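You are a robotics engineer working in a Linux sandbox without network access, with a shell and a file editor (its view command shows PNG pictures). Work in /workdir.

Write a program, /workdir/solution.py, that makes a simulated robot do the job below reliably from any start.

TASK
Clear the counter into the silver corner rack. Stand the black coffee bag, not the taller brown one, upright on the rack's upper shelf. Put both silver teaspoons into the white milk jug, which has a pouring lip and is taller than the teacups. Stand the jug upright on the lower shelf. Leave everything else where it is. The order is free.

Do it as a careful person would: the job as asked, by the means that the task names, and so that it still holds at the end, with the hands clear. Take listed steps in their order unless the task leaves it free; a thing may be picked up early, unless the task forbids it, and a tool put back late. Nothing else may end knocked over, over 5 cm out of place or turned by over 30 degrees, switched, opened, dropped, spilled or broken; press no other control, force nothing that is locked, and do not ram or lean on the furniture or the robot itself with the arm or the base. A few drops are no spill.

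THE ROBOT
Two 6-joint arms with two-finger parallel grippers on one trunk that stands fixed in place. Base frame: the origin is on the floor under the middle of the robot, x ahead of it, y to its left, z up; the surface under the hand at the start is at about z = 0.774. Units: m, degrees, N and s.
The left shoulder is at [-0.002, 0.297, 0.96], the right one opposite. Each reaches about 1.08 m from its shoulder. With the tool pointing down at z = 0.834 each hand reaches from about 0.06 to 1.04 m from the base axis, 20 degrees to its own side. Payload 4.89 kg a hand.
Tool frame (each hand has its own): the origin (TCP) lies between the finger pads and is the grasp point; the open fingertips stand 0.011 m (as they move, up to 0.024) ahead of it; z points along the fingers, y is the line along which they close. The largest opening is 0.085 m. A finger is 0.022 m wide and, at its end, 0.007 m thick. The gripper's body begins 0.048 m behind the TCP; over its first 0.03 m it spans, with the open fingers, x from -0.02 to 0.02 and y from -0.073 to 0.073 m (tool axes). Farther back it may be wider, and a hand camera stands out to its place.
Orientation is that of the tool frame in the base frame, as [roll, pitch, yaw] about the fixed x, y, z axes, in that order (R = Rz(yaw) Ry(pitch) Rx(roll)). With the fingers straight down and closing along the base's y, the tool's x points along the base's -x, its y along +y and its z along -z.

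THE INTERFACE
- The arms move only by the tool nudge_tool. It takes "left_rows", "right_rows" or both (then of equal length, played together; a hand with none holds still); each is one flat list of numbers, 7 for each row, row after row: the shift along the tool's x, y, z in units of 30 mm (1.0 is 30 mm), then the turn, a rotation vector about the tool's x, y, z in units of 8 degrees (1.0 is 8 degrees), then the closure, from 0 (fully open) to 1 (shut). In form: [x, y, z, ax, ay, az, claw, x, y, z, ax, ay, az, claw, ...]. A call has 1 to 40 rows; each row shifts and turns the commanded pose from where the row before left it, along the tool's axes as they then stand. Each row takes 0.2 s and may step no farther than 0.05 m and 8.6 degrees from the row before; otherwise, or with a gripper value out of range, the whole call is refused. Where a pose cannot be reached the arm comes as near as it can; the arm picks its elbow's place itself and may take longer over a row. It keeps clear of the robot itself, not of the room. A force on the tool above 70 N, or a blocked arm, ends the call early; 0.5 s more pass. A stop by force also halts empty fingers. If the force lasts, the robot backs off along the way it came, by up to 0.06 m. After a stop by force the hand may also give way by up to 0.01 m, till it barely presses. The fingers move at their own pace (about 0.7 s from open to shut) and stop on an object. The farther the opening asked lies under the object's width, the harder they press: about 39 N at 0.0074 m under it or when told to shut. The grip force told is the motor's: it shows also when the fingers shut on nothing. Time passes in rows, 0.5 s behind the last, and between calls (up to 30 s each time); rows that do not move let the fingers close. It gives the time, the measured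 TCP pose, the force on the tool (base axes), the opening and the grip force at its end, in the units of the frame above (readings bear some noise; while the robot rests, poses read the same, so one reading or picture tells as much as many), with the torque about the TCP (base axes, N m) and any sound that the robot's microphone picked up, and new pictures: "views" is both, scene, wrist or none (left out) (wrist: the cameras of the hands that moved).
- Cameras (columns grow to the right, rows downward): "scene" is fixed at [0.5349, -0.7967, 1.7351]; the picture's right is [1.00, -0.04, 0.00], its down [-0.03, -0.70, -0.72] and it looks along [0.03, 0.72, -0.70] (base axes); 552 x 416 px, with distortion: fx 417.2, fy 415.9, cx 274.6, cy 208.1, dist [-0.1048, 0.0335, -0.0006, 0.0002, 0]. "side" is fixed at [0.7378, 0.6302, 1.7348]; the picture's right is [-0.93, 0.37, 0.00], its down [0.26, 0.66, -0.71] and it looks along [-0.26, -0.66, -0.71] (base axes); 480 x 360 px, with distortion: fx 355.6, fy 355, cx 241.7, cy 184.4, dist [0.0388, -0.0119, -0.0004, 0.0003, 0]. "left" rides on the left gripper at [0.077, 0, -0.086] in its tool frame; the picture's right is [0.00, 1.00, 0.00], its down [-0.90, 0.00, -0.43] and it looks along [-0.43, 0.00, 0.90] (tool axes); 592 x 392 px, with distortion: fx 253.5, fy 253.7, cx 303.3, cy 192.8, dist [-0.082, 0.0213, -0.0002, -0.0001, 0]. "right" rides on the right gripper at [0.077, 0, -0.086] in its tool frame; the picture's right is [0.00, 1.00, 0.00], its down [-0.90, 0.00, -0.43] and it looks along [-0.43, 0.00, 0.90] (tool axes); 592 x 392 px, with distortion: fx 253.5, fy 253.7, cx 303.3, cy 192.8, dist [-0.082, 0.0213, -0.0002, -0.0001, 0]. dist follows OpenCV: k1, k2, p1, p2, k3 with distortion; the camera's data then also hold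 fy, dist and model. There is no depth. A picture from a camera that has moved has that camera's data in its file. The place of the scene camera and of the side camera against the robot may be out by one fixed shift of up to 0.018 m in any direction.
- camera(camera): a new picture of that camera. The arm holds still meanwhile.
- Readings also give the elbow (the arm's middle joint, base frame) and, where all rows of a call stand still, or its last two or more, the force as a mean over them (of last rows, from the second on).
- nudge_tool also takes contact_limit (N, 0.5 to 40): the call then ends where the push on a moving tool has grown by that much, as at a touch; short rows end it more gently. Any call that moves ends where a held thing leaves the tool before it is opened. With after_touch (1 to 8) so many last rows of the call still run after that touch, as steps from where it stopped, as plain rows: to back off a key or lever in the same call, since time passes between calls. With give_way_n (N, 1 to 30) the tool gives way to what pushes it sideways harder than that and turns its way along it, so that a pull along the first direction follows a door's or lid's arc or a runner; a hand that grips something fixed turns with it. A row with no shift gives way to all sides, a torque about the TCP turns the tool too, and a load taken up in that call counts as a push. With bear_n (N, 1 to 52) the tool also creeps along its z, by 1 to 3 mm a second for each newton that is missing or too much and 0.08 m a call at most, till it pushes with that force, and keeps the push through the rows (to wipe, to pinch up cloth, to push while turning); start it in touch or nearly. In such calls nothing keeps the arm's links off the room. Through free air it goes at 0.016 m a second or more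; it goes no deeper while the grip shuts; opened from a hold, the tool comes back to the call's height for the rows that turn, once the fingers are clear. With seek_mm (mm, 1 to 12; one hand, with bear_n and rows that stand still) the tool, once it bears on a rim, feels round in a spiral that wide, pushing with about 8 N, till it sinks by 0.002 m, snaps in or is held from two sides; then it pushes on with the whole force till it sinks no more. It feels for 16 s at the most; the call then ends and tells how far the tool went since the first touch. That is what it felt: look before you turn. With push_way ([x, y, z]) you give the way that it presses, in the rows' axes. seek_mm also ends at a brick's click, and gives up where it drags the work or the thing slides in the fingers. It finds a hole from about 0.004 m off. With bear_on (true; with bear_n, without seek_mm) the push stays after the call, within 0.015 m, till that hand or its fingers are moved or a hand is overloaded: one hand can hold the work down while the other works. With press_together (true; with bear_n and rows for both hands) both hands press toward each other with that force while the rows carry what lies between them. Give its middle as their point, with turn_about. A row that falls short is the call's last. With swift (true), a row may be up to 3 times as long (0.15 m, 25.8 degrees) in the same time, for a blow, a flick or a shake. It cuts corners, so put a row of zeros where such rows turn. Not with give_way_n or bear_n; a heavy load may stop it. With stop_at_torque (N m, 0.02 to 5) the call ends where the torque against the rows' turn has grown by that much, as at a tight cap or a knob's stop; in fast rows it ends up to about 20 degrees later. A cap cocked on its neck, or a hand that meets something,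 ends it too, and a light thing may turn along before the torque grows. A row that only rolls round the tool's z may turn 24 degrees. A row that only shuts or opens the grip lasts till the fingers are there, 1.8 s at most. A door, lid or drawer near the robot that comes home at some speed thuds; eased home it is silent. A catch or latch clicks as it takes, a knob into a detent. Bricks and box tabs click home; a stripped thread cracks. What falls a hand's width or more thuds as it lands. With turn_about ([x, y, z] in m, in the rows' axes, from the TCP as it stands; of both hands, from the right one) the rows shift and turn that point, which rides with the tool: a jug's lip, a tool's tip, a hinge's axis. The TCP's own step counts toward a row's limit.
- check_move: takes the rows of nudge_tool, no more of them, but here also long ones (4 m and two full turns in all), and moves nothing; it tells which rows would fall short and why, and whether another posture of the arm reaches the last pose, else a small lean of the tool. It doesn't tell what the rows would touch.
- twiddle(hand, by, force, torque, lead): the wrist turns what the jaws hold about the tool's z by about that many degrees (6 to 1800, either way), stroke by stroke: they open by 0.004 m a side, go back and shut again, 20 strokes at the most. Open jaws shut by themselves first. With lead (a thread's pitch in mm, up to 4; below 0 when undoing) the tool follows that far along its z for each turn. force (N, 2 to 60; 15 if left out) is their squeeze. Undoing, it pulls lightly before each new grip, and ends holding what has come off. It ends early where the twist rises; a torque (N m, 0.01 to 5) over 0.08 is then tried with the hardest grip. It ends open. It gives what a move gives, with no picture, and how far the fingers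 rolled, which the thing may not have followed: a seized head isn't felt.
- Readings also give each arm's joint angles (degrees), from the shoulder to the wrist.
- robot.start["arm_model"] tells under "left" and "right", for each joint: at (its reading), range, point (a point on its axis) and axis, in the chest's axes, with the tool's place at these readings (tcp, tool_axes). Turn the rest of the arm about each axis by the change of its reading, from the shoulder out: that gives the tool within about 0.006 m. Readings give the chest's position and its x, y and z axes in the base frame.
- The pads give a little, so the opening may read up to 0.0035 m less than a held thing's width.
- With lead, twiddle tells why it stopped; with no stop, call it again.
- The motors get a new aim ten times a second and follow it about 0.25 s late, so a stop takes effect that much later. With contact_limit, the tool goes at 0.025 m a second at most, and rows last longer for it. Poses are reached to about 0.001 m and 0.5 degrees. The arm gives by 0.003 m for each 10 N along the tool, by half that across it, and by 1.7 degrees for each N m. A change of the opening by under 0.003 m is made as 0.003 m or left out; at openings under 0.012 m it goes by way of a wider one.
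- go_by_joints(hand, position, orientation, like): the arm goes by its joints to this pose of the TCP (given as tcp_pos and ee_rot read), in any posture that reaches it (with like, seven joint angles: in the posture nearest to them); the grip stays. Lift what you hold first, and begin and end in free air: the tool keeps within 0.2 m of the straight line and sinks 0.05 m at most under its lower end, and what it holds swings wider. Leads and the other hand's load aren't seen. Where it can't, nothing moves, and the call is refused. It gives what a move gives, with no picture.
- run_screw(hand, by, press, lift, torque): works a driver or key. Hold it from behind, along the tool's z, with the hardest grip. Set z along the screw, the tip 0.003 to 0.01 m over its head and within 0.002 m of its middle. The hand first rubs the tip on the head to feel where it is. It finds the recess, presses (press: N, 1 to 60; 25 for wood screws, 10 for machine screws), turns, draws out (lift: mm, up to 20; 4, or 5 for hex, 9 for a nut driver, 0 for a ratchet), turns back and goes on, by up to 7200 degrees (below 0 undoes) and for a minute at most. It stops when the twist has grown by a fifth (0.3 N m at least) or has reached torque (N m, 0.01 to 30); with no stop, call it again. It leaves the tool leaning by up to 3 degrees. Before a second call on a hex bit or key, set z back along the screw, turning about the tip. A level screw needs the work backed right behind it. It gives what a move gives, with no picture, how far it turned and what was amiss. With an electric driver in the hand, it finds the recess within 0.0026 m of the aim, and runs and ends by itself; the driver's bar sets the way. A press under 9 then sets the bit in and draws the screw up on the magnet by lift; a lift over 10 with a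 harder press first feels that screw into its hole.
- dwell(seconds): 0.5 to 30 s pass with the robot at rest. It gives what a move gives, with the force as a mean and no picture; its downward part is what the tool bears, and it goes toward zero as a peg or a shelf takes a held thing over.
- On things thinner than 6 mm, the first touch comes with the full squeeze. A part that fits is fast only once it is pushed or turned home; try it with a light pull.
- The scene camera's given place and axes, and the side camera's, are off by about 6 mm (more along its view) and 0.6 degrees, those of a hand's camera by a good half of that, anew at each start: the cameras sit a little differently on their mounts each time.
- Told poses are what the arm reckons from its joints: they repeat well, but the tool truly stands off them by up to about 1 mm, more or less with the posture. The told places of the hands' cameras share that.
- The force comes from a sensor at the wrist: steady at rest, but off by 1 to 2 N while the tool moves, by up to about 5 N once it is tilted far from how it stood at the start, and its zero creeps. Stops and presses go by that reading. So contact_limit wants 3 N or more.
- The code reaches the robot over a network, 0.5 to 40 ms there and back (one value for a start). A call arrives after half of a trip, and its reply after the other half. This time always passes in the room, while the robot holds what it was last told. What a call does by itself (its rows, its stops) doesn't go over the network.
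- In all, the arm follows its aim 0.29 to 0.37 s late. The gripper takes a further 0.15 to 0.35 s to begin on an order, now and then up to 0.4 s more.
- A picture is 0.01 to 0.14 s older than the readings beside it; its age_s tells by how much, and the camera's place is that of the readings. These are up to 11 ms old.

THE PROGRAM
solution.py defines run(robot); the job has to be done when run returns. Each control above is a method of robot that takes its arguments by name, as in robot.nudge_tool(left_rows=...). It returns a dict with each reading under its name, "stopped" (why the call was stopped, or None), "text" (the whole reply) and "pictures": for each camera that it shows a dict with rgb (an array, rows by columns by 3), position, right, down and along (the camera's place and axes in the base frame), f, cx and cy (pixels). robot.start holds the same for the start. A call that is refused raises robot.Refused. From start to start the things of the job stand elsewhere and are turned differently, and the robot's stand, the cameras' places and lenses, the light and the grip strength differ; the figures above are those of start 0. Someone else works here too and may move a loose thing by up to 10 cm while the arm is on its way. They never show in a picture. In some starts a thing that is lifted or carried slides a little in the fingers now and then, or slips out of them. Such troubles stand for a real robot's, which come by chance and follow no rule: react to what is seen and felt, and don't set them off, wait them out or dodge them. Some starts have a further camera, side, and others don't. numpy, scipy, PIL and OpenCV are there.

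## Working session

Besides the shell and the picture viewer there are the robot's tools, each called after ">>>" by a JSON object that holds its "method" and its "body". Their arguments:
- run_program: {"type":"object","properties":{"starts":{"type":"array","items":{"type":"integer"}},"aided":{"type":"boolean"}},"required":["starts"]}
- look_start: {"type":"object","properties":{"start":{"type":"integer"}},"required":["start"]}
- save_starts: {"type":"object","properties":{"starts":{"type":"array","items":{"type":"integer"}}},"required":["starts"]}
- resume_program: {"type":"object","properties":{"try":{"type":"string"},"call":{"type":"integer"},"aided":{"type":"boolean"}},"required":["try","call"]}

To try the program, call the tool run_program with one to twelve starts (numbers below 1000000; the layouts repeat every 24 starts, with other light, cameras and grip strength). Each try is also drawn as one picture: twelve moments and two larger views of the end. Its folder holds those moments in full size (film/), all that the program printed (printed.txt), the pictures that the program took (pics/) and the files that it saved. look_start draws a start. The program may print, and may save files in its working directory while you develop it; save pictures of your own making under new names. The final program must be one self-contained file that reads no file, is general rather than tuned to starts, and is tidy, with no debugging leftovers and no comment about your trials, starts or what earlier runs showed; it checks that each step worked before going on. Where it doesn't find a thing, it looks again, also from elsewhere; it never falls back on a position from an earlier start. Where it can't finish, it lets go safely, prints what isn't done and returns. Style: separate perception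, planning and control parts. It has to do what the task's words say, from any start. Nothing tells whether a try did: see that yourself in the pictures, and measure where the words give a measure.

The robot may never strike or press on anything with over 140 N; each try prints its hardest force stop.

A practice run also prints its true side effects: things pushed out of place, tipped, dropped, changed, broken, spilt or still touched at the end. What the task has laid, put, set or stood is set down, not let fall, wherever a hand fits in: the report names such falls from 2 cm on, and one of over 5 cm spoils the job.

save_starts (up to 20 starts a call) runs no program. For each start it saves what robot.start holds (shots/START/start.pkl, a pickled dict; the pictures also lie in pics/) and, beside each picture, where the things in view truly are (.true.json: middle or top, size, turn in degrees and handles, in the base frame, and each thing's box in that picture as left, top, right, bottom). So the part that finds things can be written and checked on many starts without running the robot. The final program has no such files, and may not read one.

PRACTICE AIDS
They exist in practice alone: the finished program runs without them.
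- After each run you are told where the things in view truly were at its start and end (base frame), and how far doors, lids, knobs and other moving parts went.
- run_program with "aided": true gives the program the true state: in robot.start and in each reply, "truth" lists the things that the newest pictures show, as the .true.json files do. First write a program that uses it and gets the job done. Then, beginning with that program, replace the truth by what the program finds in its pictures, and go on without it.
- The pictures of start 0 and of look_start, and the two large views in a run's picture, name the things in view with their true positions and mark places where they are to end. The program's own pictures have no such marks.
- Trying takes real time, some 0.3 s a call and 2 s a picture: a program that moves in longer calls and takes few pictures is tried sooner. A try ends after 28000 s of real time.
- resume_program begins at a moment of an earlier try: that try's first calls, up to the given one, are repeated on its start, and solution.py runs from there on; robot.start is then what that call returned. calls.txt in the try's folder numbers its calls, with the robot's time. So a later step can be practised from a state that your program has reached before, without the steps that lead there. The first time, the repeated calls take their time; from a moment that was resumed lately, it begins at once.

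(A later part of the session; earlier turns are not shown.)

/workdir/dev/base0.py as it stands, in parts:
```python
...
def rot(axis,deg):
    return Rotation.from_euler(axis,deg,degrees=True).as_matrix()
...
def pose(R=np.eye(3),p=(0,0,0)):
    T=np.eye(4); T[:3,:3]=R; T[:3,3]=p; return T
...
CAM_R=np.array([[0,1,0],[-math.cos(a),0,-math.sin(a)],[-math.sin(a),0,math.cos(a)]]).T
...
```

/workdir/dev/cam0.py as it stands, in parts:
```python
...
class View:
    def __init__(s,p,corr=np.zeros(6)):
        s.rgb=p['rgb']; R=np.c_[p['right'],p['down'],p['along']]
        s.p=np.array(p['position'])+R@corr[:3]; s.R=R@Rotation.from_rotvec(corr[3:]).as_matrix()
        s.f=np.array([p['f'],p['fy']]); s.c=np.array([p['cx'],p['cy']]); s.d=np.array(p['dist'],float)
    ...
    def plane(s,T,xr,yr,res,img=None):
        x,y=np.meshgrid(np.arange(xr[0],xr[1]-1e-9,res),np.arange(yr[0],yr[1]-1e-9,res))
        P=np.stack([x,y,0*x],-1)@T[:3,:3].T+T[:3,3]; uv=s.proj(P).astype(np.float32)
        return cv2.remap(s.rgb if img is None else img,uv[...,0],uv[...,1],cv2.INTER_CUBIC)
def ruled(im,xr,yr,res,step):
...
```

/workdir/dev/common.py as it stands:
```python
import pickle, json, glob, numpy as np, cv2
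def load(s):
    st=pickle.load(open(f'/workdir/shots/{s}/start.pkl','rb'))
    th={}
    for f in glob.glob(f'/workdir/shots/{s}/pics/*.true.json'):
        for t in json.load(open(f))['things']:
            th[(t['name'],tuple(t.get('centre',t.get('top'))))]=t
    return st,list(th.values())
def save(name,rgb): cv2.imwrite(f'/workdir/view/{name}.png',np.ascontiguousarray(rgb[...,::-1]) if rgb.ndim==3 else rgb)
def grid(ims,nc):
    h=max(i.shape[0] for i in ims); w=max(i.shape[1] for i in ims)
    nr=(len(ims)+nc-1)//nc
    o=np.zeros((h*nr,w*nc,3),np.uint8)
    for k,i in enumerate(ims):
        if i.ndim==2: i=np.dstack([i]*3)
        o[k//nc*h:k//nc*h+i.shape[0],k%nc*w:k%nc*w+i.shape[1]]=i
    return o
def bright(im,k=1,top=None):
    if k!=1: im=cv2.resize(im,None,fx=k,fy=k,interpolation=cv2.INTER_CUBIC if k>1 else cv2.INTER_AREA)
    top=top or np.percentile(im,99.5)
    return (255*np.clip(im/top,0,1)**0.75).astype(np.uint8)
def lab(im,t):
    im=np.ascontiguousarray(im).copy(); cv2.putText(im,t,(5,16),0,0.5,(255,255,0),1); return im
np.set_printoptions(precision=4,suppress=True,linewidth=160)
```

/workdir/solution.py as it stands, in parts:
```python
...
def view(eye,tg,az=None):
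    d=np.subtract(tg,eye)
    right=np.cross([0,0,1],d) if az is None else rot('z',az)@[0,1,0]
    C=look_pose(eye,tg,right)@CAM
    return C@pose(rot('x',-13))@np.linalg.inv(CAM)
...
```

View /workdir/view/a.png

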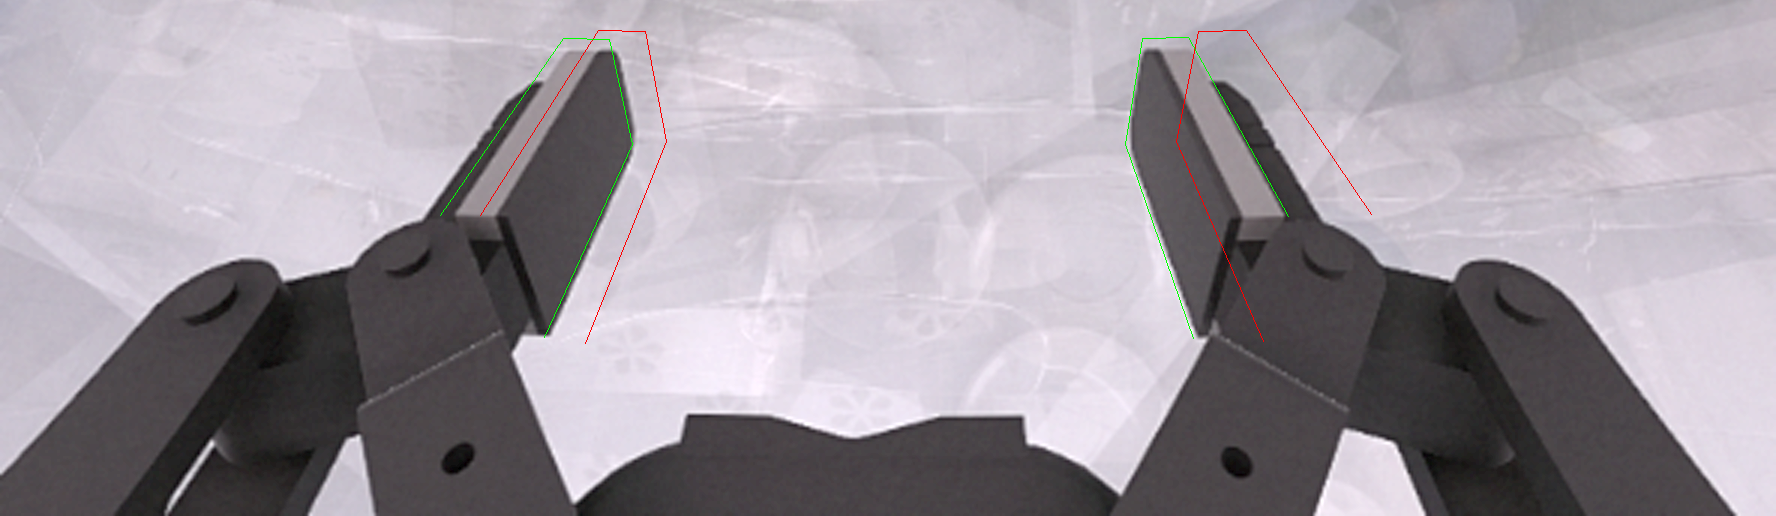

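```bash
cd /workdir/dev; cat > t2.py <<'E'
from cam0 import *
ims=[];S={'left':[],'right':[]}
for s in range(40):
    st,th=load(s)
    o=f'{s} '
    for h in('left','right'):
        T=pose(Rotation.from_euler('xyz',st[h+'_ee_rot'],degrees=True).as_matrix(),st[h+'_tcp_pos']); v=View(st['pictures'][h])
        C=np.linalg.inv(T)@pose(v.R,v.p); o+=f"{np.round(C[:3,3]*1000,1)} {np.round(Rotation.from_matrix(CAM_R.T@C[:3,:3]).as_rotvec(degrees=True),2)} {v.c} {v.d[0]} "
        S[h].append(v.rgb)
        if s<9: ims.append(lab(bright(v.rgb[200:]),f'{s}{h}'))
    if s<8: print(o)
ims+=[bright(np.mean(S[h],0)[200:]) for h in S]
save('a',grid(ims,3))
E
python3 t2.py
```

```text
0 [ 77.6  -0.2 -85.1] [ 0.07  0.05 -0.  ] [303.3 192.8] -0.082 [ 76.4  -1.5 -86. ] [0.04 0.09 0.01] [303.3 192.8] -0.082 
1 [ 77.9  -0.  -85.4] [ 0.17 -0.02  0.  ] [303.3 192.8] -0.082 [ 76.5  -1.6 -85.8] [ 0.14 -0.05  0.02] [303.3 192.8] -0.082 
2 [ 77.5  -0.3 -85.2] [0.06 0.04 0.1 ] [303.3 192.8] -0.082 [ 76.   -1.8 -85.7] [ 0.17  0.08 -0.  ] [303.3 192.8] -0.082 
3 [ 78.1  -0.1 -85.1] [0.05 0.08 0.04] [303.3 192.8] -0.082 [ 76.1  -1.5 -85.6] [ 0.1   0.09 -0.01] [303.3 192.8] -0.082 
4 [ 77.6  -0.3 -84.9] [0.21 0.05 0.05] [303.3 192.8] -0.082 [ 76.2  -1.6 -85.9] [ 0.21  0.05 -0.03] [303.3 192.8] -0.082 
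5 [ 77.8  -0.4 -85. ] [ 0.07 -0.01 -0.01] [303.3 192.8] -0.082 [ 76.2  -1.7 -86. ] [0.08 0.03 0.  ] [303.3 192.8] -0.082 
6 [ 78.1   0.2 -85.1] [ 0.1   0.   -0.05] [303.3 192.8] -0.082 [ 76.2  -1.7 -85.6] [ 0.03  0.07 -0.04] [303.3 192.8] -0.082 
7 [ 78.   -0.2 -85. ] [ 0.09 -0.02 -0.01] [303.3 192.8] -0.082 [ 76.5  -1.8 -85.6] [ 0.14 -0.01 -0.03] [303.3 192.8] -0.082 
```

View /workdir/view/a.png

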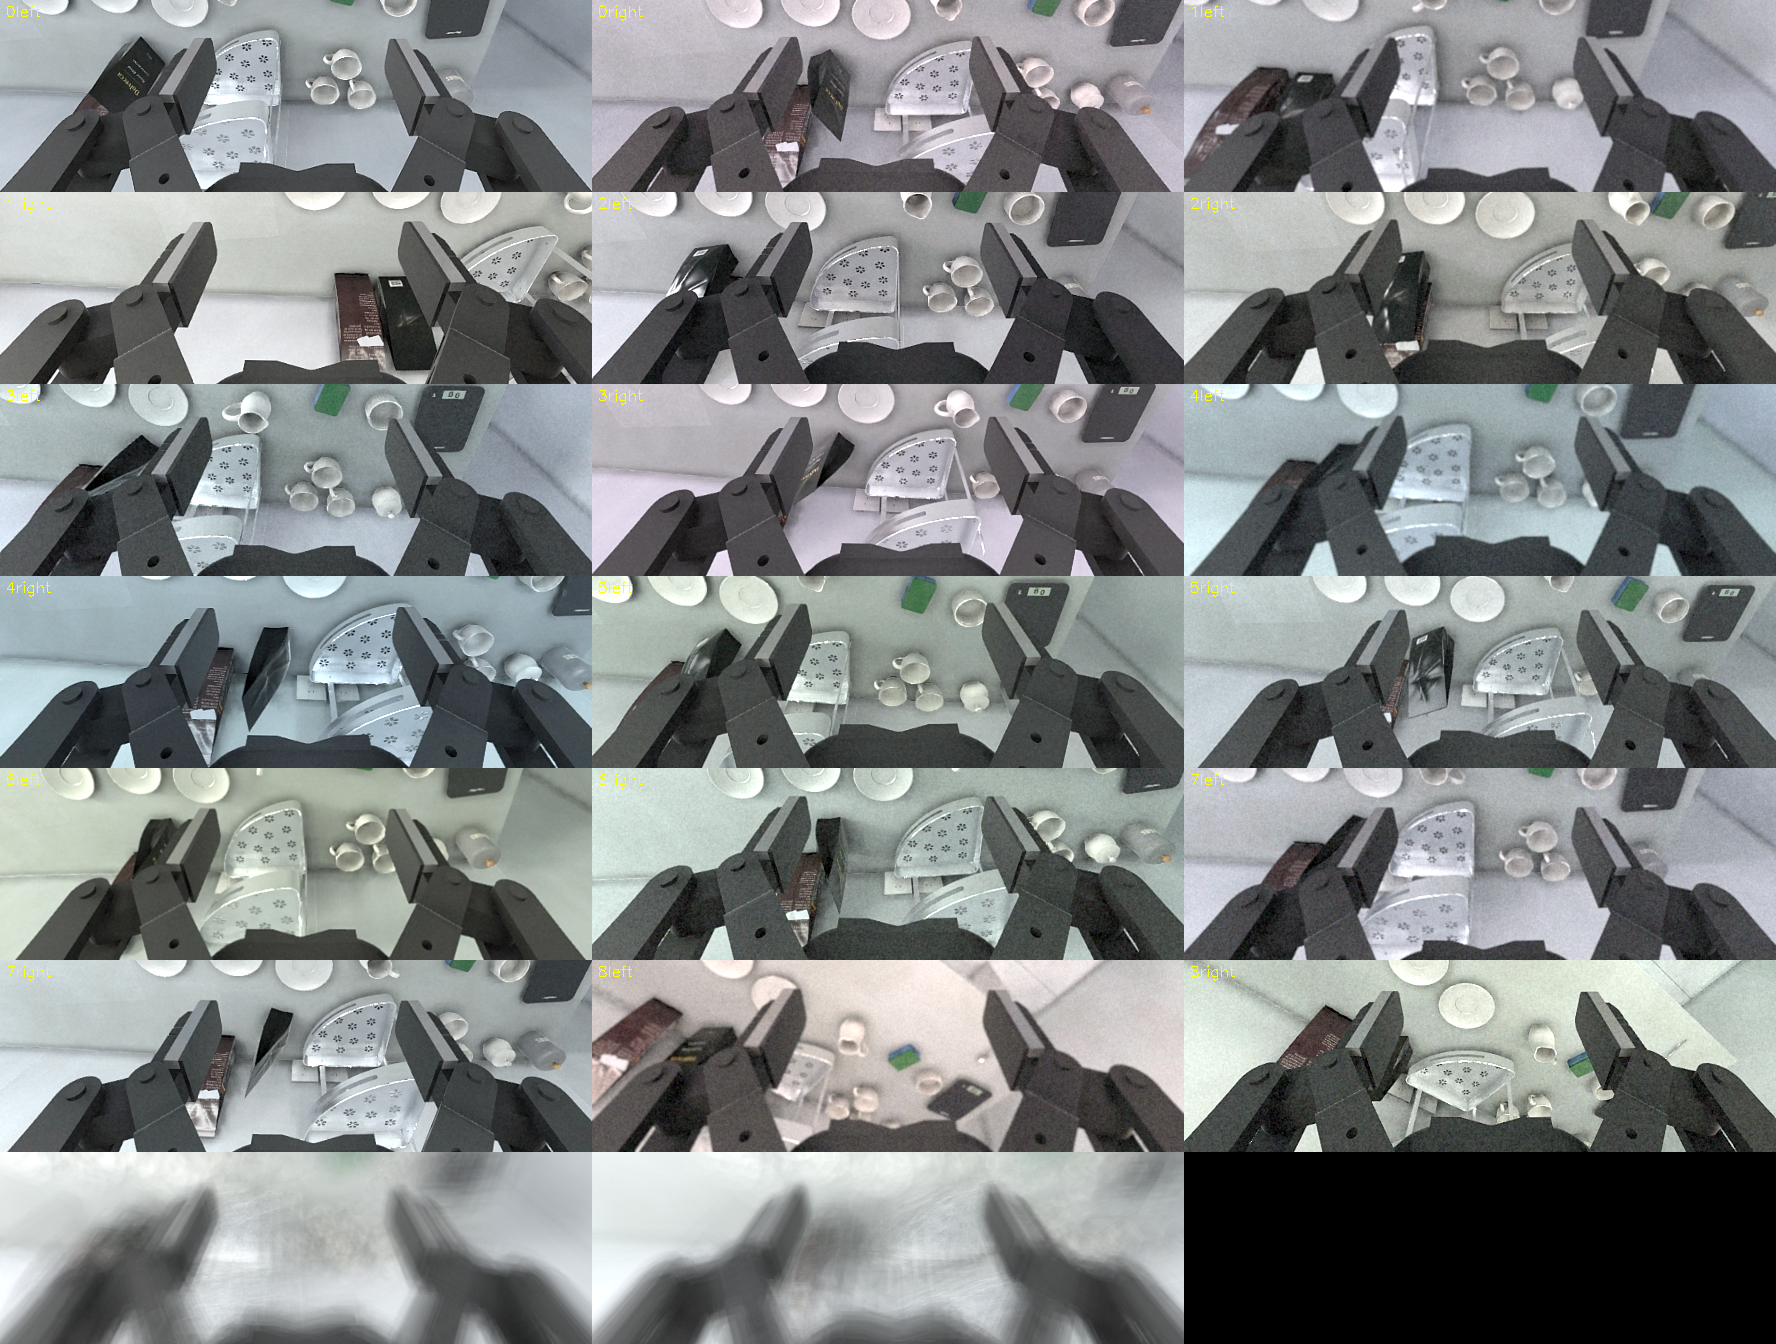

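```bash
cd /workdir/dev; cat > t3.py <<'E'
from cam0 import *
L=pickle.load(open('../runs/003_start0/log.pkl','rb')); corr=np.load('corr003.npy')
V=lambda i:View(L[i]['pic'],corr)
def sh(v,T,xr,yr,res,step): return ruled(bright(v.plane(T,xr,yr,res)),xr,yr,res,step)
XZ=pose(rot('x',90)); YZ=pose(rot('z',90)@rot('x',90))
J=pose(rot('z',-165),[.519,-.068,.774]); B=pose(rot('z',26),[.8,-.383,.774]); S=pose(rot('z',30),[.349,.082,.774])
ims=[sh(V(19),J@pose(p=[0,0,.098]),(-.08,.07),(-.06,.06),.0003,.01),sh(V(20),J@XZ,(-.08,.07),(-.02,.12),.0003,.01),
 np.vstack([sh(V(22),S@pose(p=[0,0,.008]),(-.075,.075),(-.03,.03),.0003,.01),sh(V(23),S@XZ,(-.075,.075),(-.03,.04),.0003,.01)]),
 sh(V(18),B@pose(p=[-.059,0,0])@YZ,(-.09,.09),(-.02,.26),.0006,.02),sh(V(15),B@XZ,(-.09,.09),(-.04,.26),.0006,.02)]
rd=L[4]['read']; T=pose(Rotation.from_euler('xyz',rd['right_ee_rot'],degrees=True).as_matrix(),rd['right_tcp_pos'])
ims.append(sh(View(L[4]['pic'],np.array([.003,-.003,-.003,0,0,0])),T@XZ,(-.12,.14),(-.33,.04),.0007,.02))
save('a',grid(ims,3))
E
python3 t3.py
```

```text
(no output)
```

View /workdir/view/a.png

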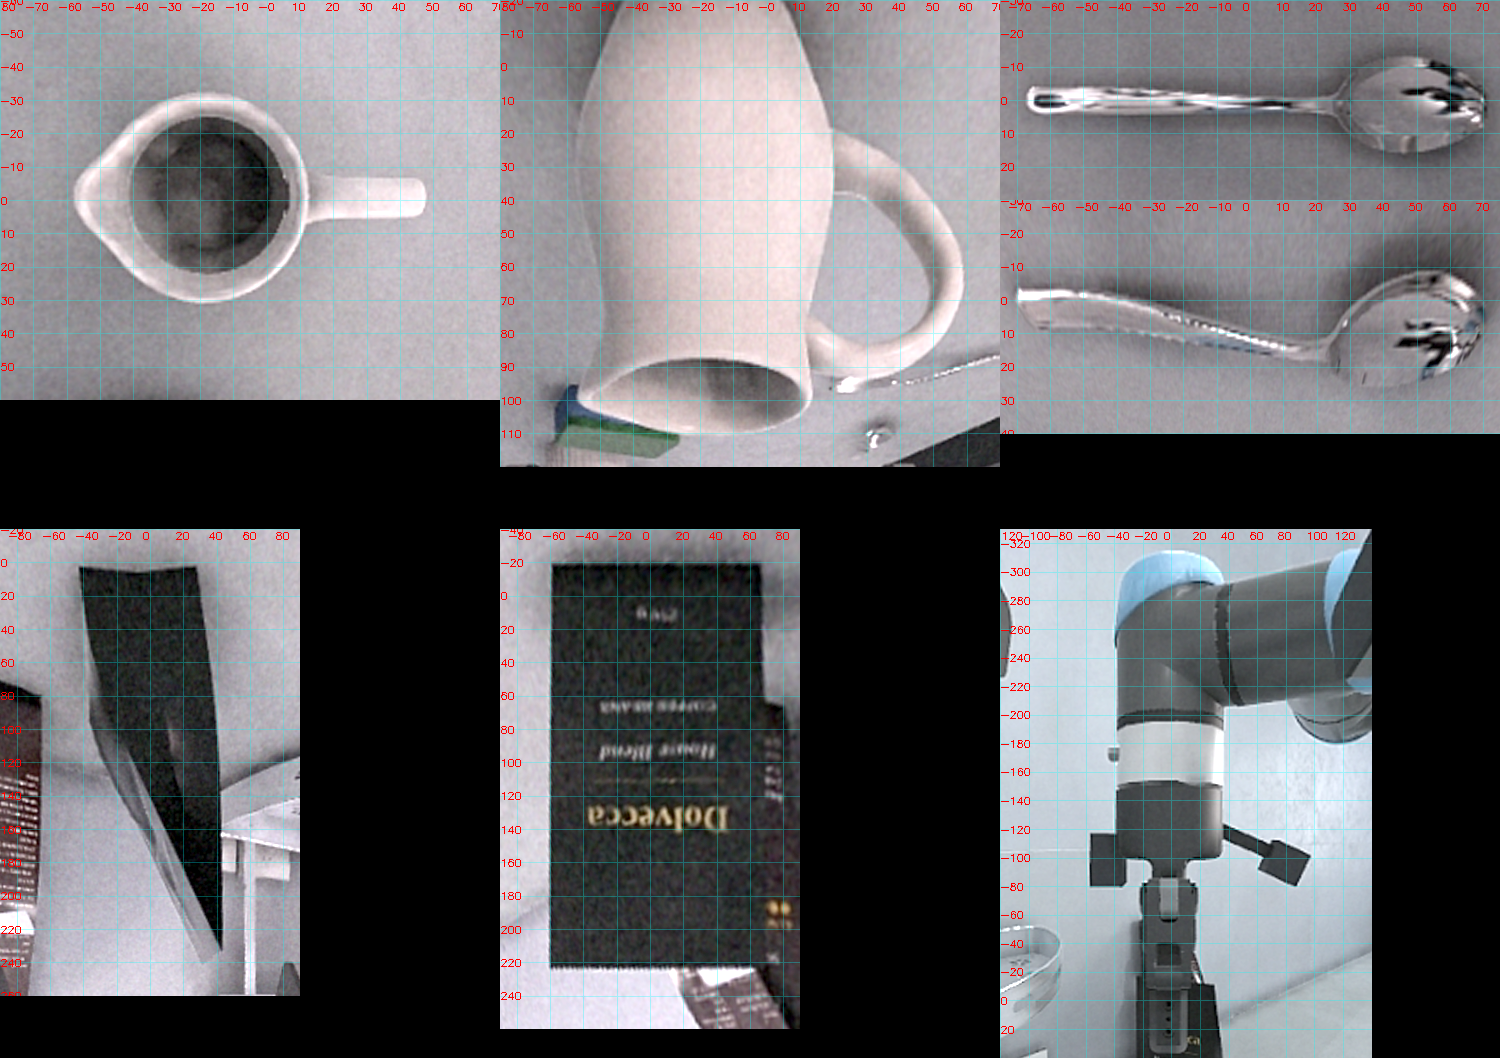

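```bash
cd /workdir/dev; cat > t4.py <<'E'
from cam0 import *
ims=[]
xr=(-1.05,.3);yr=(-.8,1.0);res=.0025
for s,c in((16,'scene'),(1,'left'),(8,'scene')):
    st,th=load(s); r=[t for t in th if 'lower' in t['name']][0]; T=pose(rot('z',r['yaw']+90),np.add(r['top'],[0,0,-.0135]))
    ims.append(ruled(bright(View(st['pictures'][c]).plane(T,xr,yr,res)),xr,yr,res,.1))
xr=(-.15,.25);yr=(-.6,-.1);res=.00075
for s,c in((1,'scene'),(1,'right'),(25,'scene')):
    st,th=load(s); r=[t for t in th if 'lower' in t['name']][0]; T=pose(rot('z',r['yaw']+90),np.add(r['top'],[0,0,-.0135]))
    ims.append(ruled(bright(View(st['pictures'][c]).plane(T,xr,yr,res)),xr,yr,res,.05))
save('a',grid(ims,3))
E
python3 t4.py
```

```text
(no output)
```

View /workdir/view/a.png

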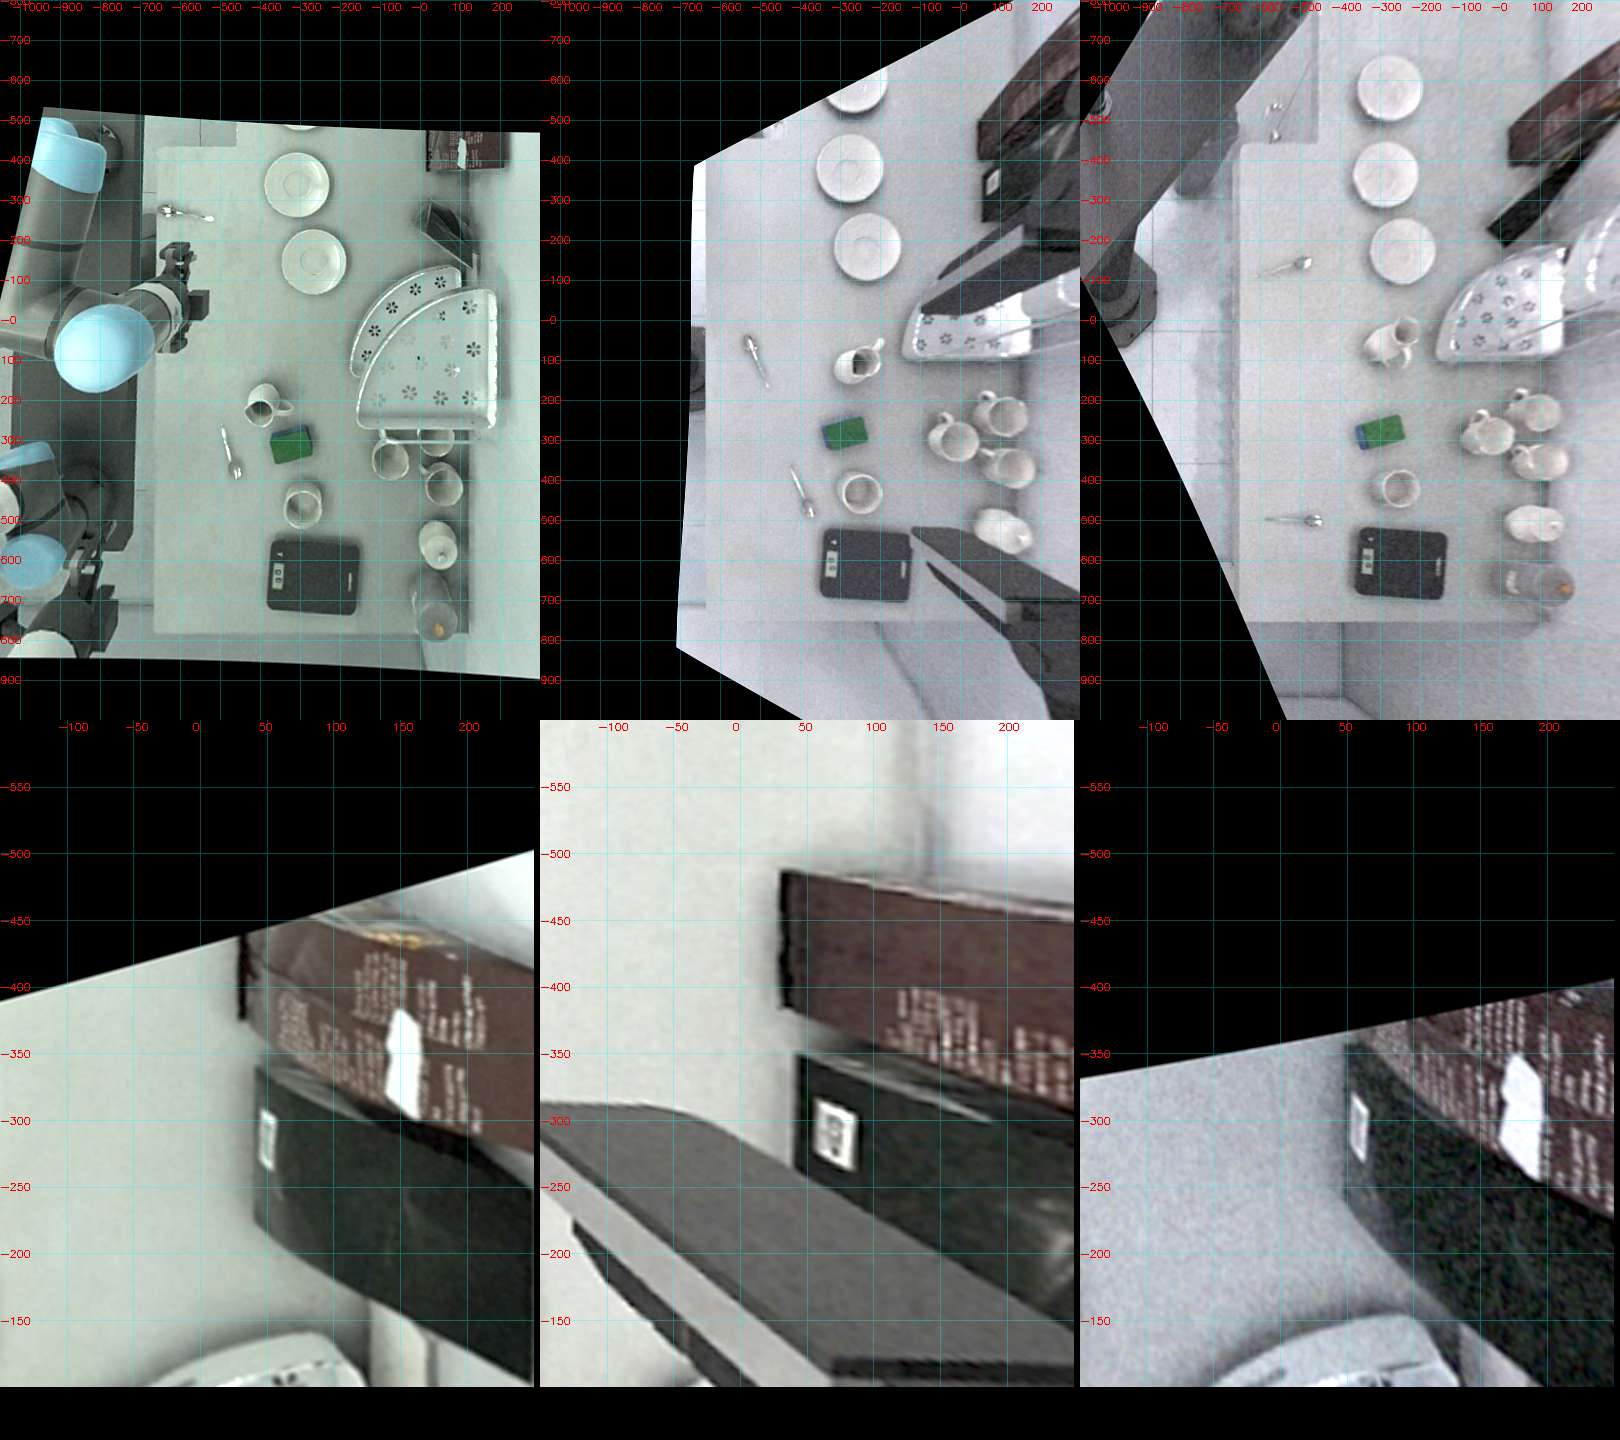

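```bash
mkdir -p /workdir/dev/parts && cd /workdir/dev/parts && cat > 10_geometry.py <<'E'
"""Clear the counter into the corner rack.

The black coffee bag is stood on the upper shelf, both teaspoons go into the
milk jug, and the jug is stood on the lower shelf.

Parts: geometry, shapes, perception, planning, control, and the job itself.
Lengths are in metres and angles in degrees; a pose is a 4 x 4 matrix.
"""
import itertools
import math
from dataclasses import dataclass, field, replace
from functools import cached_property

import cv2
import numpy as np
from scipy import ndimage
from scipy.optimize import least_squares
from scipy.spatial import ConvexHull
from scipy.spatial.transform import Rotation

# =============================================================================
# Geometry
# =============================================================================

HANDS = ("left", "right")
UP = np.array([0.0, 0.0, 1.0])
inv = np.linalg.inv
norm = np.linalg.norm


def make_pose(axes, position):
    pose = np.eye(4)
    pose[:3, :3], pose[:3, 3] = axes, position
    return pose


def shift(x=0.0, y=0.0, z=0.0):
    return make_pose(np.eye(3), (x, y, z))


def turn(axis, degrees):
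    """The turn about "x", "y" or "z" as a pose; an array of angles gives an array of poses."""
    angle = np.radians(degrees)
    i, j = {"x": (1, 2), "y": (2, 0), "z": (0, 1)}[axis]
    pose = np.zeros(np.shape(angle) + (4, 4)) + np.eye(4)
    pose[..., i, i] = pose[..., j, j] = np.cos(angle)
    pose[..., j, i] = np.sin(angle)
    pose[..., i, j] = -np.sin(angle)
    return pose


def twist(vector):
    """The pose given by a shift and a rotation vector."""
    return make_pose(cv2.Rodrigues(np.radians(vector[3:]))[0], vector[:3])


def untwist(pose):
    return np.r_[pose[:3, 3], Rotation.from_matrix(pose[:3, :3]).as_rotvec(degrees=True)]


def apply(pose, points):
    """Points of a pose's frame in the outer frame; an array of poses gives an array of point sets."""
    offset = pose[:3, 3] if pose.ndim == 2 else pose[..., None, :3, 3]
    return np.asarray(points) @ np.swapaxes(pose[..., :3, :3], -1, -2) + offset


def unit(vectors):
    return vectors / np.maximum(norm(vectors, axis=-1, keepdims=True), 1e-12)


def wrap(degrees):
    return (degrees + 180.0) % 360.0 - 180.0


def bearing(vector):
    return math.degrees(math.atan2(vector[1], vector[0]))


def tilt(pose):
    """The angle between a pose's z axis and the vertical."""
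    return math.degrees(math.acos(np.clip(pose[2, 2], -1.0, 1.0)))


def gap(a, b):
    """The distance and the angle between two poses."""
    step = untwist(inv(a) @ b)
    return norm(step[:3]), norm(step[3:])


def glide(a, b, step=0.01, angle=3.0):
    """Poses along the straight way from a to b, both included."""
    way = untwist(inv(a) @ b)
    count = max(1, math.ceil(max(norm(way[:3]) / step, norm(way[3:]) / angle)))
    return np.array([a @ twist(way * part) for part in np.linspace(0.0, 1.0, count + 1)])


def glide_through(poses, step=0.01, angle=3.0):
    legs = [glide(a, b, step, angle)[1:] for a, b in zip(poses, poses[1:])]
    return np.concatenate([[poses[0]], *legs])


def lattice(*axes):
    """All combinations of the values on the axes, as an array of points."""
    return np.stack(np.meshgrid(*axes, indexing="ij"), axis=-1)


def span(reach, step):
    """Values from -reach to reach, with zero among them."""
    count = round(reach / step)
    return np.arange(-count, count + 1) * step


class DistanceField:
    """The distance to the filled cells of a grid."""

    def __init__(self, filled, origin, step):
        self.origin, self.step = np.asarray(origin), step
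        self.last = np.array(filled.shape) - 1
        cells = ndimage.distance_transform_edt(~filled) - ndimage.distance_transform_cdt(filled) + filled
        self.values = (cells * step).astype(np.float32)

    def __call__(self, points):
        cell = (points - self.origin) / self.step
        inside = np.clip(cell, 0, self.last)
        beyond = cell - inside
        index = (inside + 0.5).astype(np.intp)
        return (self.values[index[..., 0], index[..., 1], index[..., 2]]
                + 0.7 * self.step * np.sqrt(np.einsum("...i,...i", beyond, beyond)))

E
cat > 20_shapes.py <<'E'

# =============================================================================
# Shapes
# =============================================================================

def box(xs, ys, zs):
    return lattice(xs, ys, zs).reshape(-1, 3)


def ring(radius, z, count=24):
    angle = np.linspace(0.0, 2 * math.pi, count, endpoint=False)
    return np.c_[radius * np.cos(angle), radius * np.sin(angle), np.full(count, z)]


def loft(sections):
    """The convex parts between each cross-section and the next."""
    return [np.vstack(pair) for pair in zip(sections, sections[1:])]


def pouch(half_width, profile):
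    """A bag from its (height, back, front) profile."""
    return np.vstack([box((-half_width, half_width), (back, front), [z]) for z, back, front in profile])


@dataclass(eq=False)
class Shape:
    """A rigid thing as convex parts; its origin lies on the surface that it normally stands on."""
    name: str
    parts: list
    mouth: np.ndarray = None

    @cached_property
    def corners(self):
        return np.vstack(self.parts)

    @cached_property
    def middle(self):
        return np.array([0.0, 0.0, self.corners[:, 2].max() / 2])

    def cells(self, step, border):
        """A grid round the shape: its points, and which of them are filled."""
        low, high = self.corners.min(0) - border, self.corners.max(0) + border
        points = lattice(*(np.arange(a, b + step, step) for a, b in zip(low, high)))
        filled = np.zeros(points.shape[:3], bool)
        for part in self.parts:
            first, last = ((np.array([part.min(0), part.max(0)]) - low) / step + 0.5).astype(int)
            region = tuple(slice(a, b + 1) for a, b in zip(first, last))
            planes = ConvexHull(part).equations
            filled[region] |= (points[region] @ planes[:, :3].T + planes[:, 3]).max(-1) < step / 2
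        return points, filled

    @cached_property
    def distance(self):
        points, filled = self.cells(0.0025, 0.04)
        return DistanceField(filled, points[0, 0, 0], 0.0025)

    @cached_property
    def skin(self):
        """Points all over the surface, about a centimetre apart."""
        points, filled = self.cells(0.0025, 0.005)
        points = np.vstack([self.corners, points[filled & ~ndimage.binary_erosion(filled)]])
        return points[np.unique(np.round(points / 0.012), axis=0, return_index=True)[1]]

    def resting(self, attitude):
        """The pose in which the shape, so turned, touches z = 0 with its middle over the origin."""
        x, y, _ = apply(attitude, self.middle)
        return shift(-x, -y, -apply(attitude, self.corners)[:, 2].min()) @ attitude


def jug_shape():
    """The handle points along +x and the lip along -x."""
    belly = [(0.0265, 0.0), (0.0325, 0.010), (0.0365, 0.022), (0.0375, 0.034), (0.0365, 0.046), (0.0335, 0.060)]
    neck = [belly[-1], (0.0300, 0.076), (0.0295, 0.088), (0.0312, 0.0975)]
    lip = np.array([(-0.0385, 0.003, 0.099), (-0.0385, -0.003, 0.099), (-0.020, 0.024, 0.0975),
                    (-0.020, -0.024, 0.0975), (-0.0295, 0.0, 0.082)])
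    loop = np.array([(0.035, 0.028), (0.049, 0.032), (0.062, 0.043), (0.071, 0.056), (0.0725, 0.068),
                     (0.067, 0.080), (0.056, 0.088), (0.043, 0.089), (0.029, 0.082)])
    across = unit(np.gradient(loop, axis=0))[:, ::-1] * (1, -1)
    section = ring(1.0, 0.0, 8)
    handle = [np.c_[x + 0.0045 * a * section[:, 0], 0.007 * section[:, 1], z + 0.0045 * b * section[:, 0]]
              for (x, z), (a, b) in zip(loop, across)]
    parts = [np.vstack([ring(*level) for level in belly]), *loft([ring(*level) for level in neck])]
    mouth = ring(0.0268, 0.0965)
    return Shape("milk jug", parts + [lip] + loft(handle), mouth), Shape("jug's body", parts, mouth)


def spoon_shape():
    """The bowl points along +x."""
    stem = [(-0.070, 0.0036, 0.002), (-0.045, 0.0038, 0.0045), (-0.02, 0.0034, 0.008), (0.005, 0.0024, 0.012),
            (0.020, 0.0022, 0.013), (0.029, 0.0045, 0.011)]
    oval = ring(1.0, 0.0, 20)
    bowl = np.vstack([oval * (0.0220, 0.0145, 0.0) + (0.048, 0.0, 0.008), oval * (0.008, 0.005, 0.0) + (0.047, 0.0, 0.0)])
    return Shape("teaspoon", [bowl] + loft([box([x], (-w, w), (z - 0.001, z + 0.001)) for x, w, z in stem]))


# The rack's frame has its origin on the counter under the middle of the shelves, with the
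# straight sides towards +x (the wall) and +y.
SHELF_HEIGHTS = {"lower": 0.0135, "upper": 0.2635}
RACK_CORNER = np.array([0.105, 0.105])
RACK_RADIUS = 0.259
RIM_HEIGHT = 0.044
# The middles of the flowers that are punched into each shelf.
FLOWERS = np.array([(-110.8, 71.2), (-47.7, 57.8), (12.5, 68.3), (70.2, 68.9), (-92.2, 9.3), (-27.0, -0.1),
                    (36.1, 13.4), (78.6, -26.3), (-49.7, -47.5), (26.5, -41.7), (8.8, -92.0), (71.1, -109.4)]) / 1000


def rack_shape():
    arc = np.radians(np.linspace(183.0, 267.0, 15))
    edge = RACK_CORNER + np.vstack([(0.0, 0.0), (0.012 - RACK_RADIUS, 0.0), RACK_RADIUS * np.c_[np.cos(arc), np.sin(arc)],
                                    (0.0, 0.012 - RACK_RADIUS), (0.0, 0.0)])
    top = SHELF_HEIGHTS["upper"] + RIM_HEIGHT
    parts = [box((x - 0.008, x + 0.008), (0.104, 0.109), (0.0, top)) for x in (-0.108, 0.058)]
    parts.append(box((0.104, 0.109), (-0.098, -0.082), (0.0, top)))
    parts.append(box((-0.112, 0.062), (0.104, 0.109), (top, top + 0.05)))
    for z in SHELF_HEIGHTS.values():
        parts.append(np.vstack([box([x], [y], (z - 0.002, z)) for x, y in edge]))
        parts += loft([np.vstack([box([x * k], [y * k], (z, z + RIM_HEIGHT)) for k in (1.0, 0.98)]) for x, y in edge])
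    return Shape("corner rack", parts)


JUG, JUG_BODY = jug_shape()
SPOON = spoon_shape()
RACK = rack_shape()
# A bag's printed front faces +y; its sealed top edge runs along x, above the front.
BAG = Shape("black coffee bag", [pouch(0.0592, [(0.0, -0.043, 0.029), (0.05, -0.042, 0.035), (0.097, -0.036, 0.040),
                                                (0.16, -0.002, 0.044), (0.232, 0.043, 0.045)])])
BROWN_BAG = Shape("brown coffee bag", [pouch(0.052, [(0.0, -0.044, 0.035), (0.06, -0.046, 0.040), (0.12, -0.040, 0.043),
                                                     (0.19, -0.01, 0.045), (0.278, 0.040, 0.044)])])

E
cat > 30_pictures.py <<'E'

# =============================================================================
# Perception: pictures and outlines
# =============================================================================

def blur(image, sigma):
    return cv2.GaussianBlur(image, (0, 0), sigma)


def disc(radius):
    return cv2.getStructuringElement(cv2.MORPH_ELLIPSE, (2 * radius + 1, 2 * radius + 1))


def sample(image, pixels, outside=0.0):
    """The image's interpolated values at an array of (column, row) places."""
    places = np.asarray(pixels, np.float32).reshape(-1, 2)
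    rows = np.resize(places, (len(places) // 1024 + 1, 1024, 2))
    values = cv2.remap(image, rows, None, cv2.INTER_LINEAR, borderValue=(outside,) * 4)
    return values.reshape((-1,) + image.shape[2:])[:len(places)].reshape(np.shape(pixels)[:-1] + image.shape[2:])


def told_pose(picture):
    axes = np.c_[picture["right"], picture["down"], picture["along"]]
    return make_pose(Rotation.from_matrix(axes).as_matrix(), picture["position"])


class View:
    """A picture with its camera's pose. `clear` is 1 where the robot does not hide the room."""

    def __init__(self, picture, pose):
        rgb = np.asarray(picture["rgb"], np.float32)
        self.pose = pose
        self.focal = np.array([picture["f"], picture.get("fy", picture["f"])])
        self.centre = np.array([picture["cx"], picture["cy"]])
        self.distortion = np.asarray(picture.get("dist", np.zeros(5)), float)
        self.clear = np.ones(rgb.shape[:2], np.float32)
        grey = rgb.mean(2)
        low, high = np.percentile(grey[::4, ::4], (50, 85))
        self.colour = rgb / np.maximum(rgb[(grey >= low) & (grey <= high)].mean(0), 1.0)
        self.grey = self.colour.mean(2)

    @property
    def eye(self):
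        return self.pose[:3, 3]

    def project(self, points):
        """Pixels of base-frame points; those beside or behind the camera land far outside."""
        local = (points - self.eye) @ self.pose[:3, :3]
        depth = np.maximum(local[..., 2], 1e-3)
        x, y = local[..., 0] / depth, local[..., 1] / depth
        k1, k2, p1, p2, k3 = self.distortion
        r2 = np.minimum(x * x + y * y, 3.0)
        gain = 1 + r2 * (k1 + r2 * (k2 + r2 * k3)) + 2 * np.clip(p1 * y + p2 * x, -0.1, 0.1)
        return np.stack([x * gain + p2 * r2, y * gain + p1 * r2], -1).clip(-20, 20) * self.focal + self.centre

    def sees(self, points):
        return sample(self.clear, self.project(points)) > 0.99

    def cover(self, parts):
        """The mask of what convex parts, given in the base frame, cover."""
        mask = np.zeros(self.grey.shape, np.uint8)
        for part in parts:
            ahead = part[(part - self.eye) @ self.pose[:3, 2] > 0.01]
            if len(ahead) > 2:
                hull = cv2.convexHull(np.round(self.project(ahead) * 16).astype(np.int32))
                cv2.fillConvexPoly(mask, hull, 1, shift=4)
        return mask

    @cached_property
    def slope(self):
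        """The brightness gradient per pixel, relative to the brightness there."""
        level = np.log(blur(self.grey, 0.8) + 0.5) * 1.5
        return np.dstack([cv2.Sobel(level, -1, 1, 0, scale=0.125), cv2.Sobel(level, -1, 0, 1, scale=0.125)])


@dataclass
class Outline:
    """Places where a thing shows an edge in one view."""
    points: np.ndarray    # in the thing's frame
    normals: np.ndarray   # outward, in the picture
    inner: np.ndarray     # on the edge of its mouth, not on its silhouette

    def __getitem__(self, keep):
        return Outline(self.points[keep], self.normals[keep], self.inner[keep])


def trace(view, pose, corners, spacing):
    """Evenly spaced points round a convex part's silhouette, their normals, and its sides as lines."""
    pixels = view.project(apply(pose, corners))
    hull = cv2.convexHull(pixels.astype(np.float32), returnPoints=False)[:, 0]
    hull = np.r_[hull, hull[0]]
    sides = np.diff(pixels[hull], axis=0)
    normals = unit(sides)[:, ::-1] * (1, -1)
    ends = np.r_[0.0, np.cumsum(norm(sides, axis=1) + 1e-9)]
    along = np.arange(spacing / 2, ends[-1], max(spacing, ends[-1] / 400))
    side = np.searchsorted(ends, along) - 1
    share = ((along - ends[side]) / np.diff(ends)[side])[:, None]
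    points = corners[hull[side]] * (1 - share) + corners[hull[side + 1]] * share
    return points, normals[side], np.c_[normals, -(normals * pixels[hull[:-1]]).sum(1)]


def outline(view, shape, pose, spacing=2.5):
    """The edges that a shape in this pose would show."""
    traces = [trace(view, pose, part, spacing) for part in shape.parts]
    points, normals = (np.vstack([t[k] for t in traces]) for k in (0, 1))
    beside = view.project(apply(pose, points)) + 0.8 * normals
    keep = np.all([(beside @ lines[:, :2].T + lines[:, 2]).max(1) > 0 for _, _, lines in traces], axis=0)
    if len(traces) > 1:
        points, normals = points[keep], normals[keep]
    count = len(points)
    if shape.mouth is not None and unit(view.eye - apply(pose, shape.mouth.mean(0))) @ pose[:3, 2] > 0.25:
        more = trace(view, pose, shape.mouth, spacing)
        points, normals = np.vstack([points, more[0]]), np.vstack([normals, more[1]])
    return Outline(points, normals, np.arange(len(points)) >= count)


def nearest_edges(view, pixels, normals, polarity, reach):
    """Search along each normal for an edge: its offset in pixels and a weight from 0 to 1.

    Polarity is 1 where it is brighter outside, -1 where it is darker and 0 where either may be.
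    """
    offsets = span(reach + 0.5, 0.5)
    places = pixels[:, None] + offsets[:, None] * normals[:, None]
    rise = (sample(view.slope, places) * normals[:, None]).sum(-1)
    polarity = np.reshape(polarity, (-1, 1))
    strength = np.abs(rise) * (1 - np.abs(polarity) * (rise * polarity < 0))
    before, here, after = strength[:, :-2], strength[:, 1:-1], strength[:, 2:]
    peak = (here >= before) & (here > after) & (sample(view.clear, places)[:, 1:-1] > 0.99)
    merit = peak * here ** 2 / (here ** 2 + 0.03 ** 2)
    best = (np.arange(len(pixels)), (merit * here ** 0.3 * np.exp(-(offsets[1:-1] / reach) ** 2)).argmax(1))
    bend = np.minimum(before[best] - 2 * here[best] + after[best], -1e-6)
    return offsets[1:-1][best] + np.clip(0.25 * (before[best] - after[best]) / bend, -0.25, 0.25), merit[best]


def edge_equations(view, pose_of, values, edges, polarity, reach):
    """Normal equations that draw an outline, placed by pose_of(values), onto the picture's edges."""
    pixels = view.project(apply(pose_of(values), edges.points))
    miss, weight = nearest_edges(view, pixels, edges.normals, polarity, reach)
    moved = view.project(apply(np.array([pose_of(values + step) for step in 0.01 * np.eye(len(values))]), edges.points))
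    jacobian = ((moved - pixels) * edges.normals).sum(-1) / 0.01
    weight = weight / (1 + (miss / (0.3 * reach)) ** 2)
    return (jacobian * weight) @ jacobian.T, (jacobian * weight) @ miss

E
cd .. && cat > build.sh <<'E'
#!/bin/bash
# build.sh [extra dev files appended]  -> /workdir/solution.py ; lib.py is always the plain build
cd /workdir/dev; cat parts/*.py > lib.py
if [ "$1" != "-" ]; then cat lib.py "$@" > ../solution.py; fi
E
chmod +x build.sh; ./build.sh -; cat > dv.py <<'E'
from common import *
from lib import *
def true_pose(t):
    if 'top' in t: return shift(*t['top'])@shift(z=-SHELF_HEIGHTS['lower' if 'lower' in t['name'] else 'upper'])@turn('z',t['yaw']+90)
    P=shift(*t['centre'])@turn('z',t['yaw'])@shift(z=-t['size'][2]/2)
    return P@shift(-.019) if t['name']=='milk jug' else P
def draw(v,items,k=2,crop=None,pad=20):
    im=bright((v.colour*100).clip(0,255).astype(np.uint8),k); allp=[]
    for sh,P,col in items:
        if sh is RACK:
            for part in sh.parts:
                cv2.polylines(im,[cv2.convexHull(np.round((v.project(apply(P,part))+.5)*k-.5).astype(np.int32))],True,col,1)
            allp.append(v.project(apply(P,sh.corners))); continue
        o=outline(v,sh,P,3); px=v.project(apply(P,o.points)); allp.append(px)
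        for p in px: cv2.circle(im,tuple(int(a) for a in np.round((p+.5)*k-.5)),1 if k>1.5 else 0,col,-1)
    if crop:
        px=np.vstack(allp).clip(0,v.grey.shape[::-1]); c=(px.min(0)+px.max(0))/2; r=(px.max(0)-px.min(0)).max()/2+pad; s=crop/(2*r*k)
        im=cv2.warpAffine(im,np.array([[s,0,-(c[0]-r)*k*s],[0,s,-(c[1]-r)*k*s]]),(crop,crop),flags=cv2.INTER_LINEAR)
    return im
E
cat > t5.py <<'E'
from dv import *
L=pickle.load(open('../runs/003_start0/log.pkl','rb')); c=np.load('corr003.npy'); M=twist(np.r_[c[:3],np.degrees(c[3:])])
V=lambda i:View(L[i]['pic'],told_pose(L[i]['pic'])@M)
def T(i,n,h=None): return true_pose([t for t in L[i]['truth'] if n in t['name'] and (h is None or t['size'][2]==h)][0])
g=(0,255,0)
ims=[draw(V(i),[(RACK,T(i,'lower'),g)],2,440) for i in(11,14,15,10)]
ims+=[draw(V(i),[(JUG,T(i,'jug'),(255,0,0))],3,440) for i in(19,20,21)]
ims+=[draw(V(23),[(SPOON,T(23,'teas'),g)],3,440)]
ims+=[draw(V(i),[(BAG,T(i,'bag',.232),g),(BROWN_BAG,T(17,'bag',.278),(255,255,0))],2,440) for i in(10,13,17,18)]
save('a',grid(ims,4))
E
python3 t5.py
```

```text
(no output)
```

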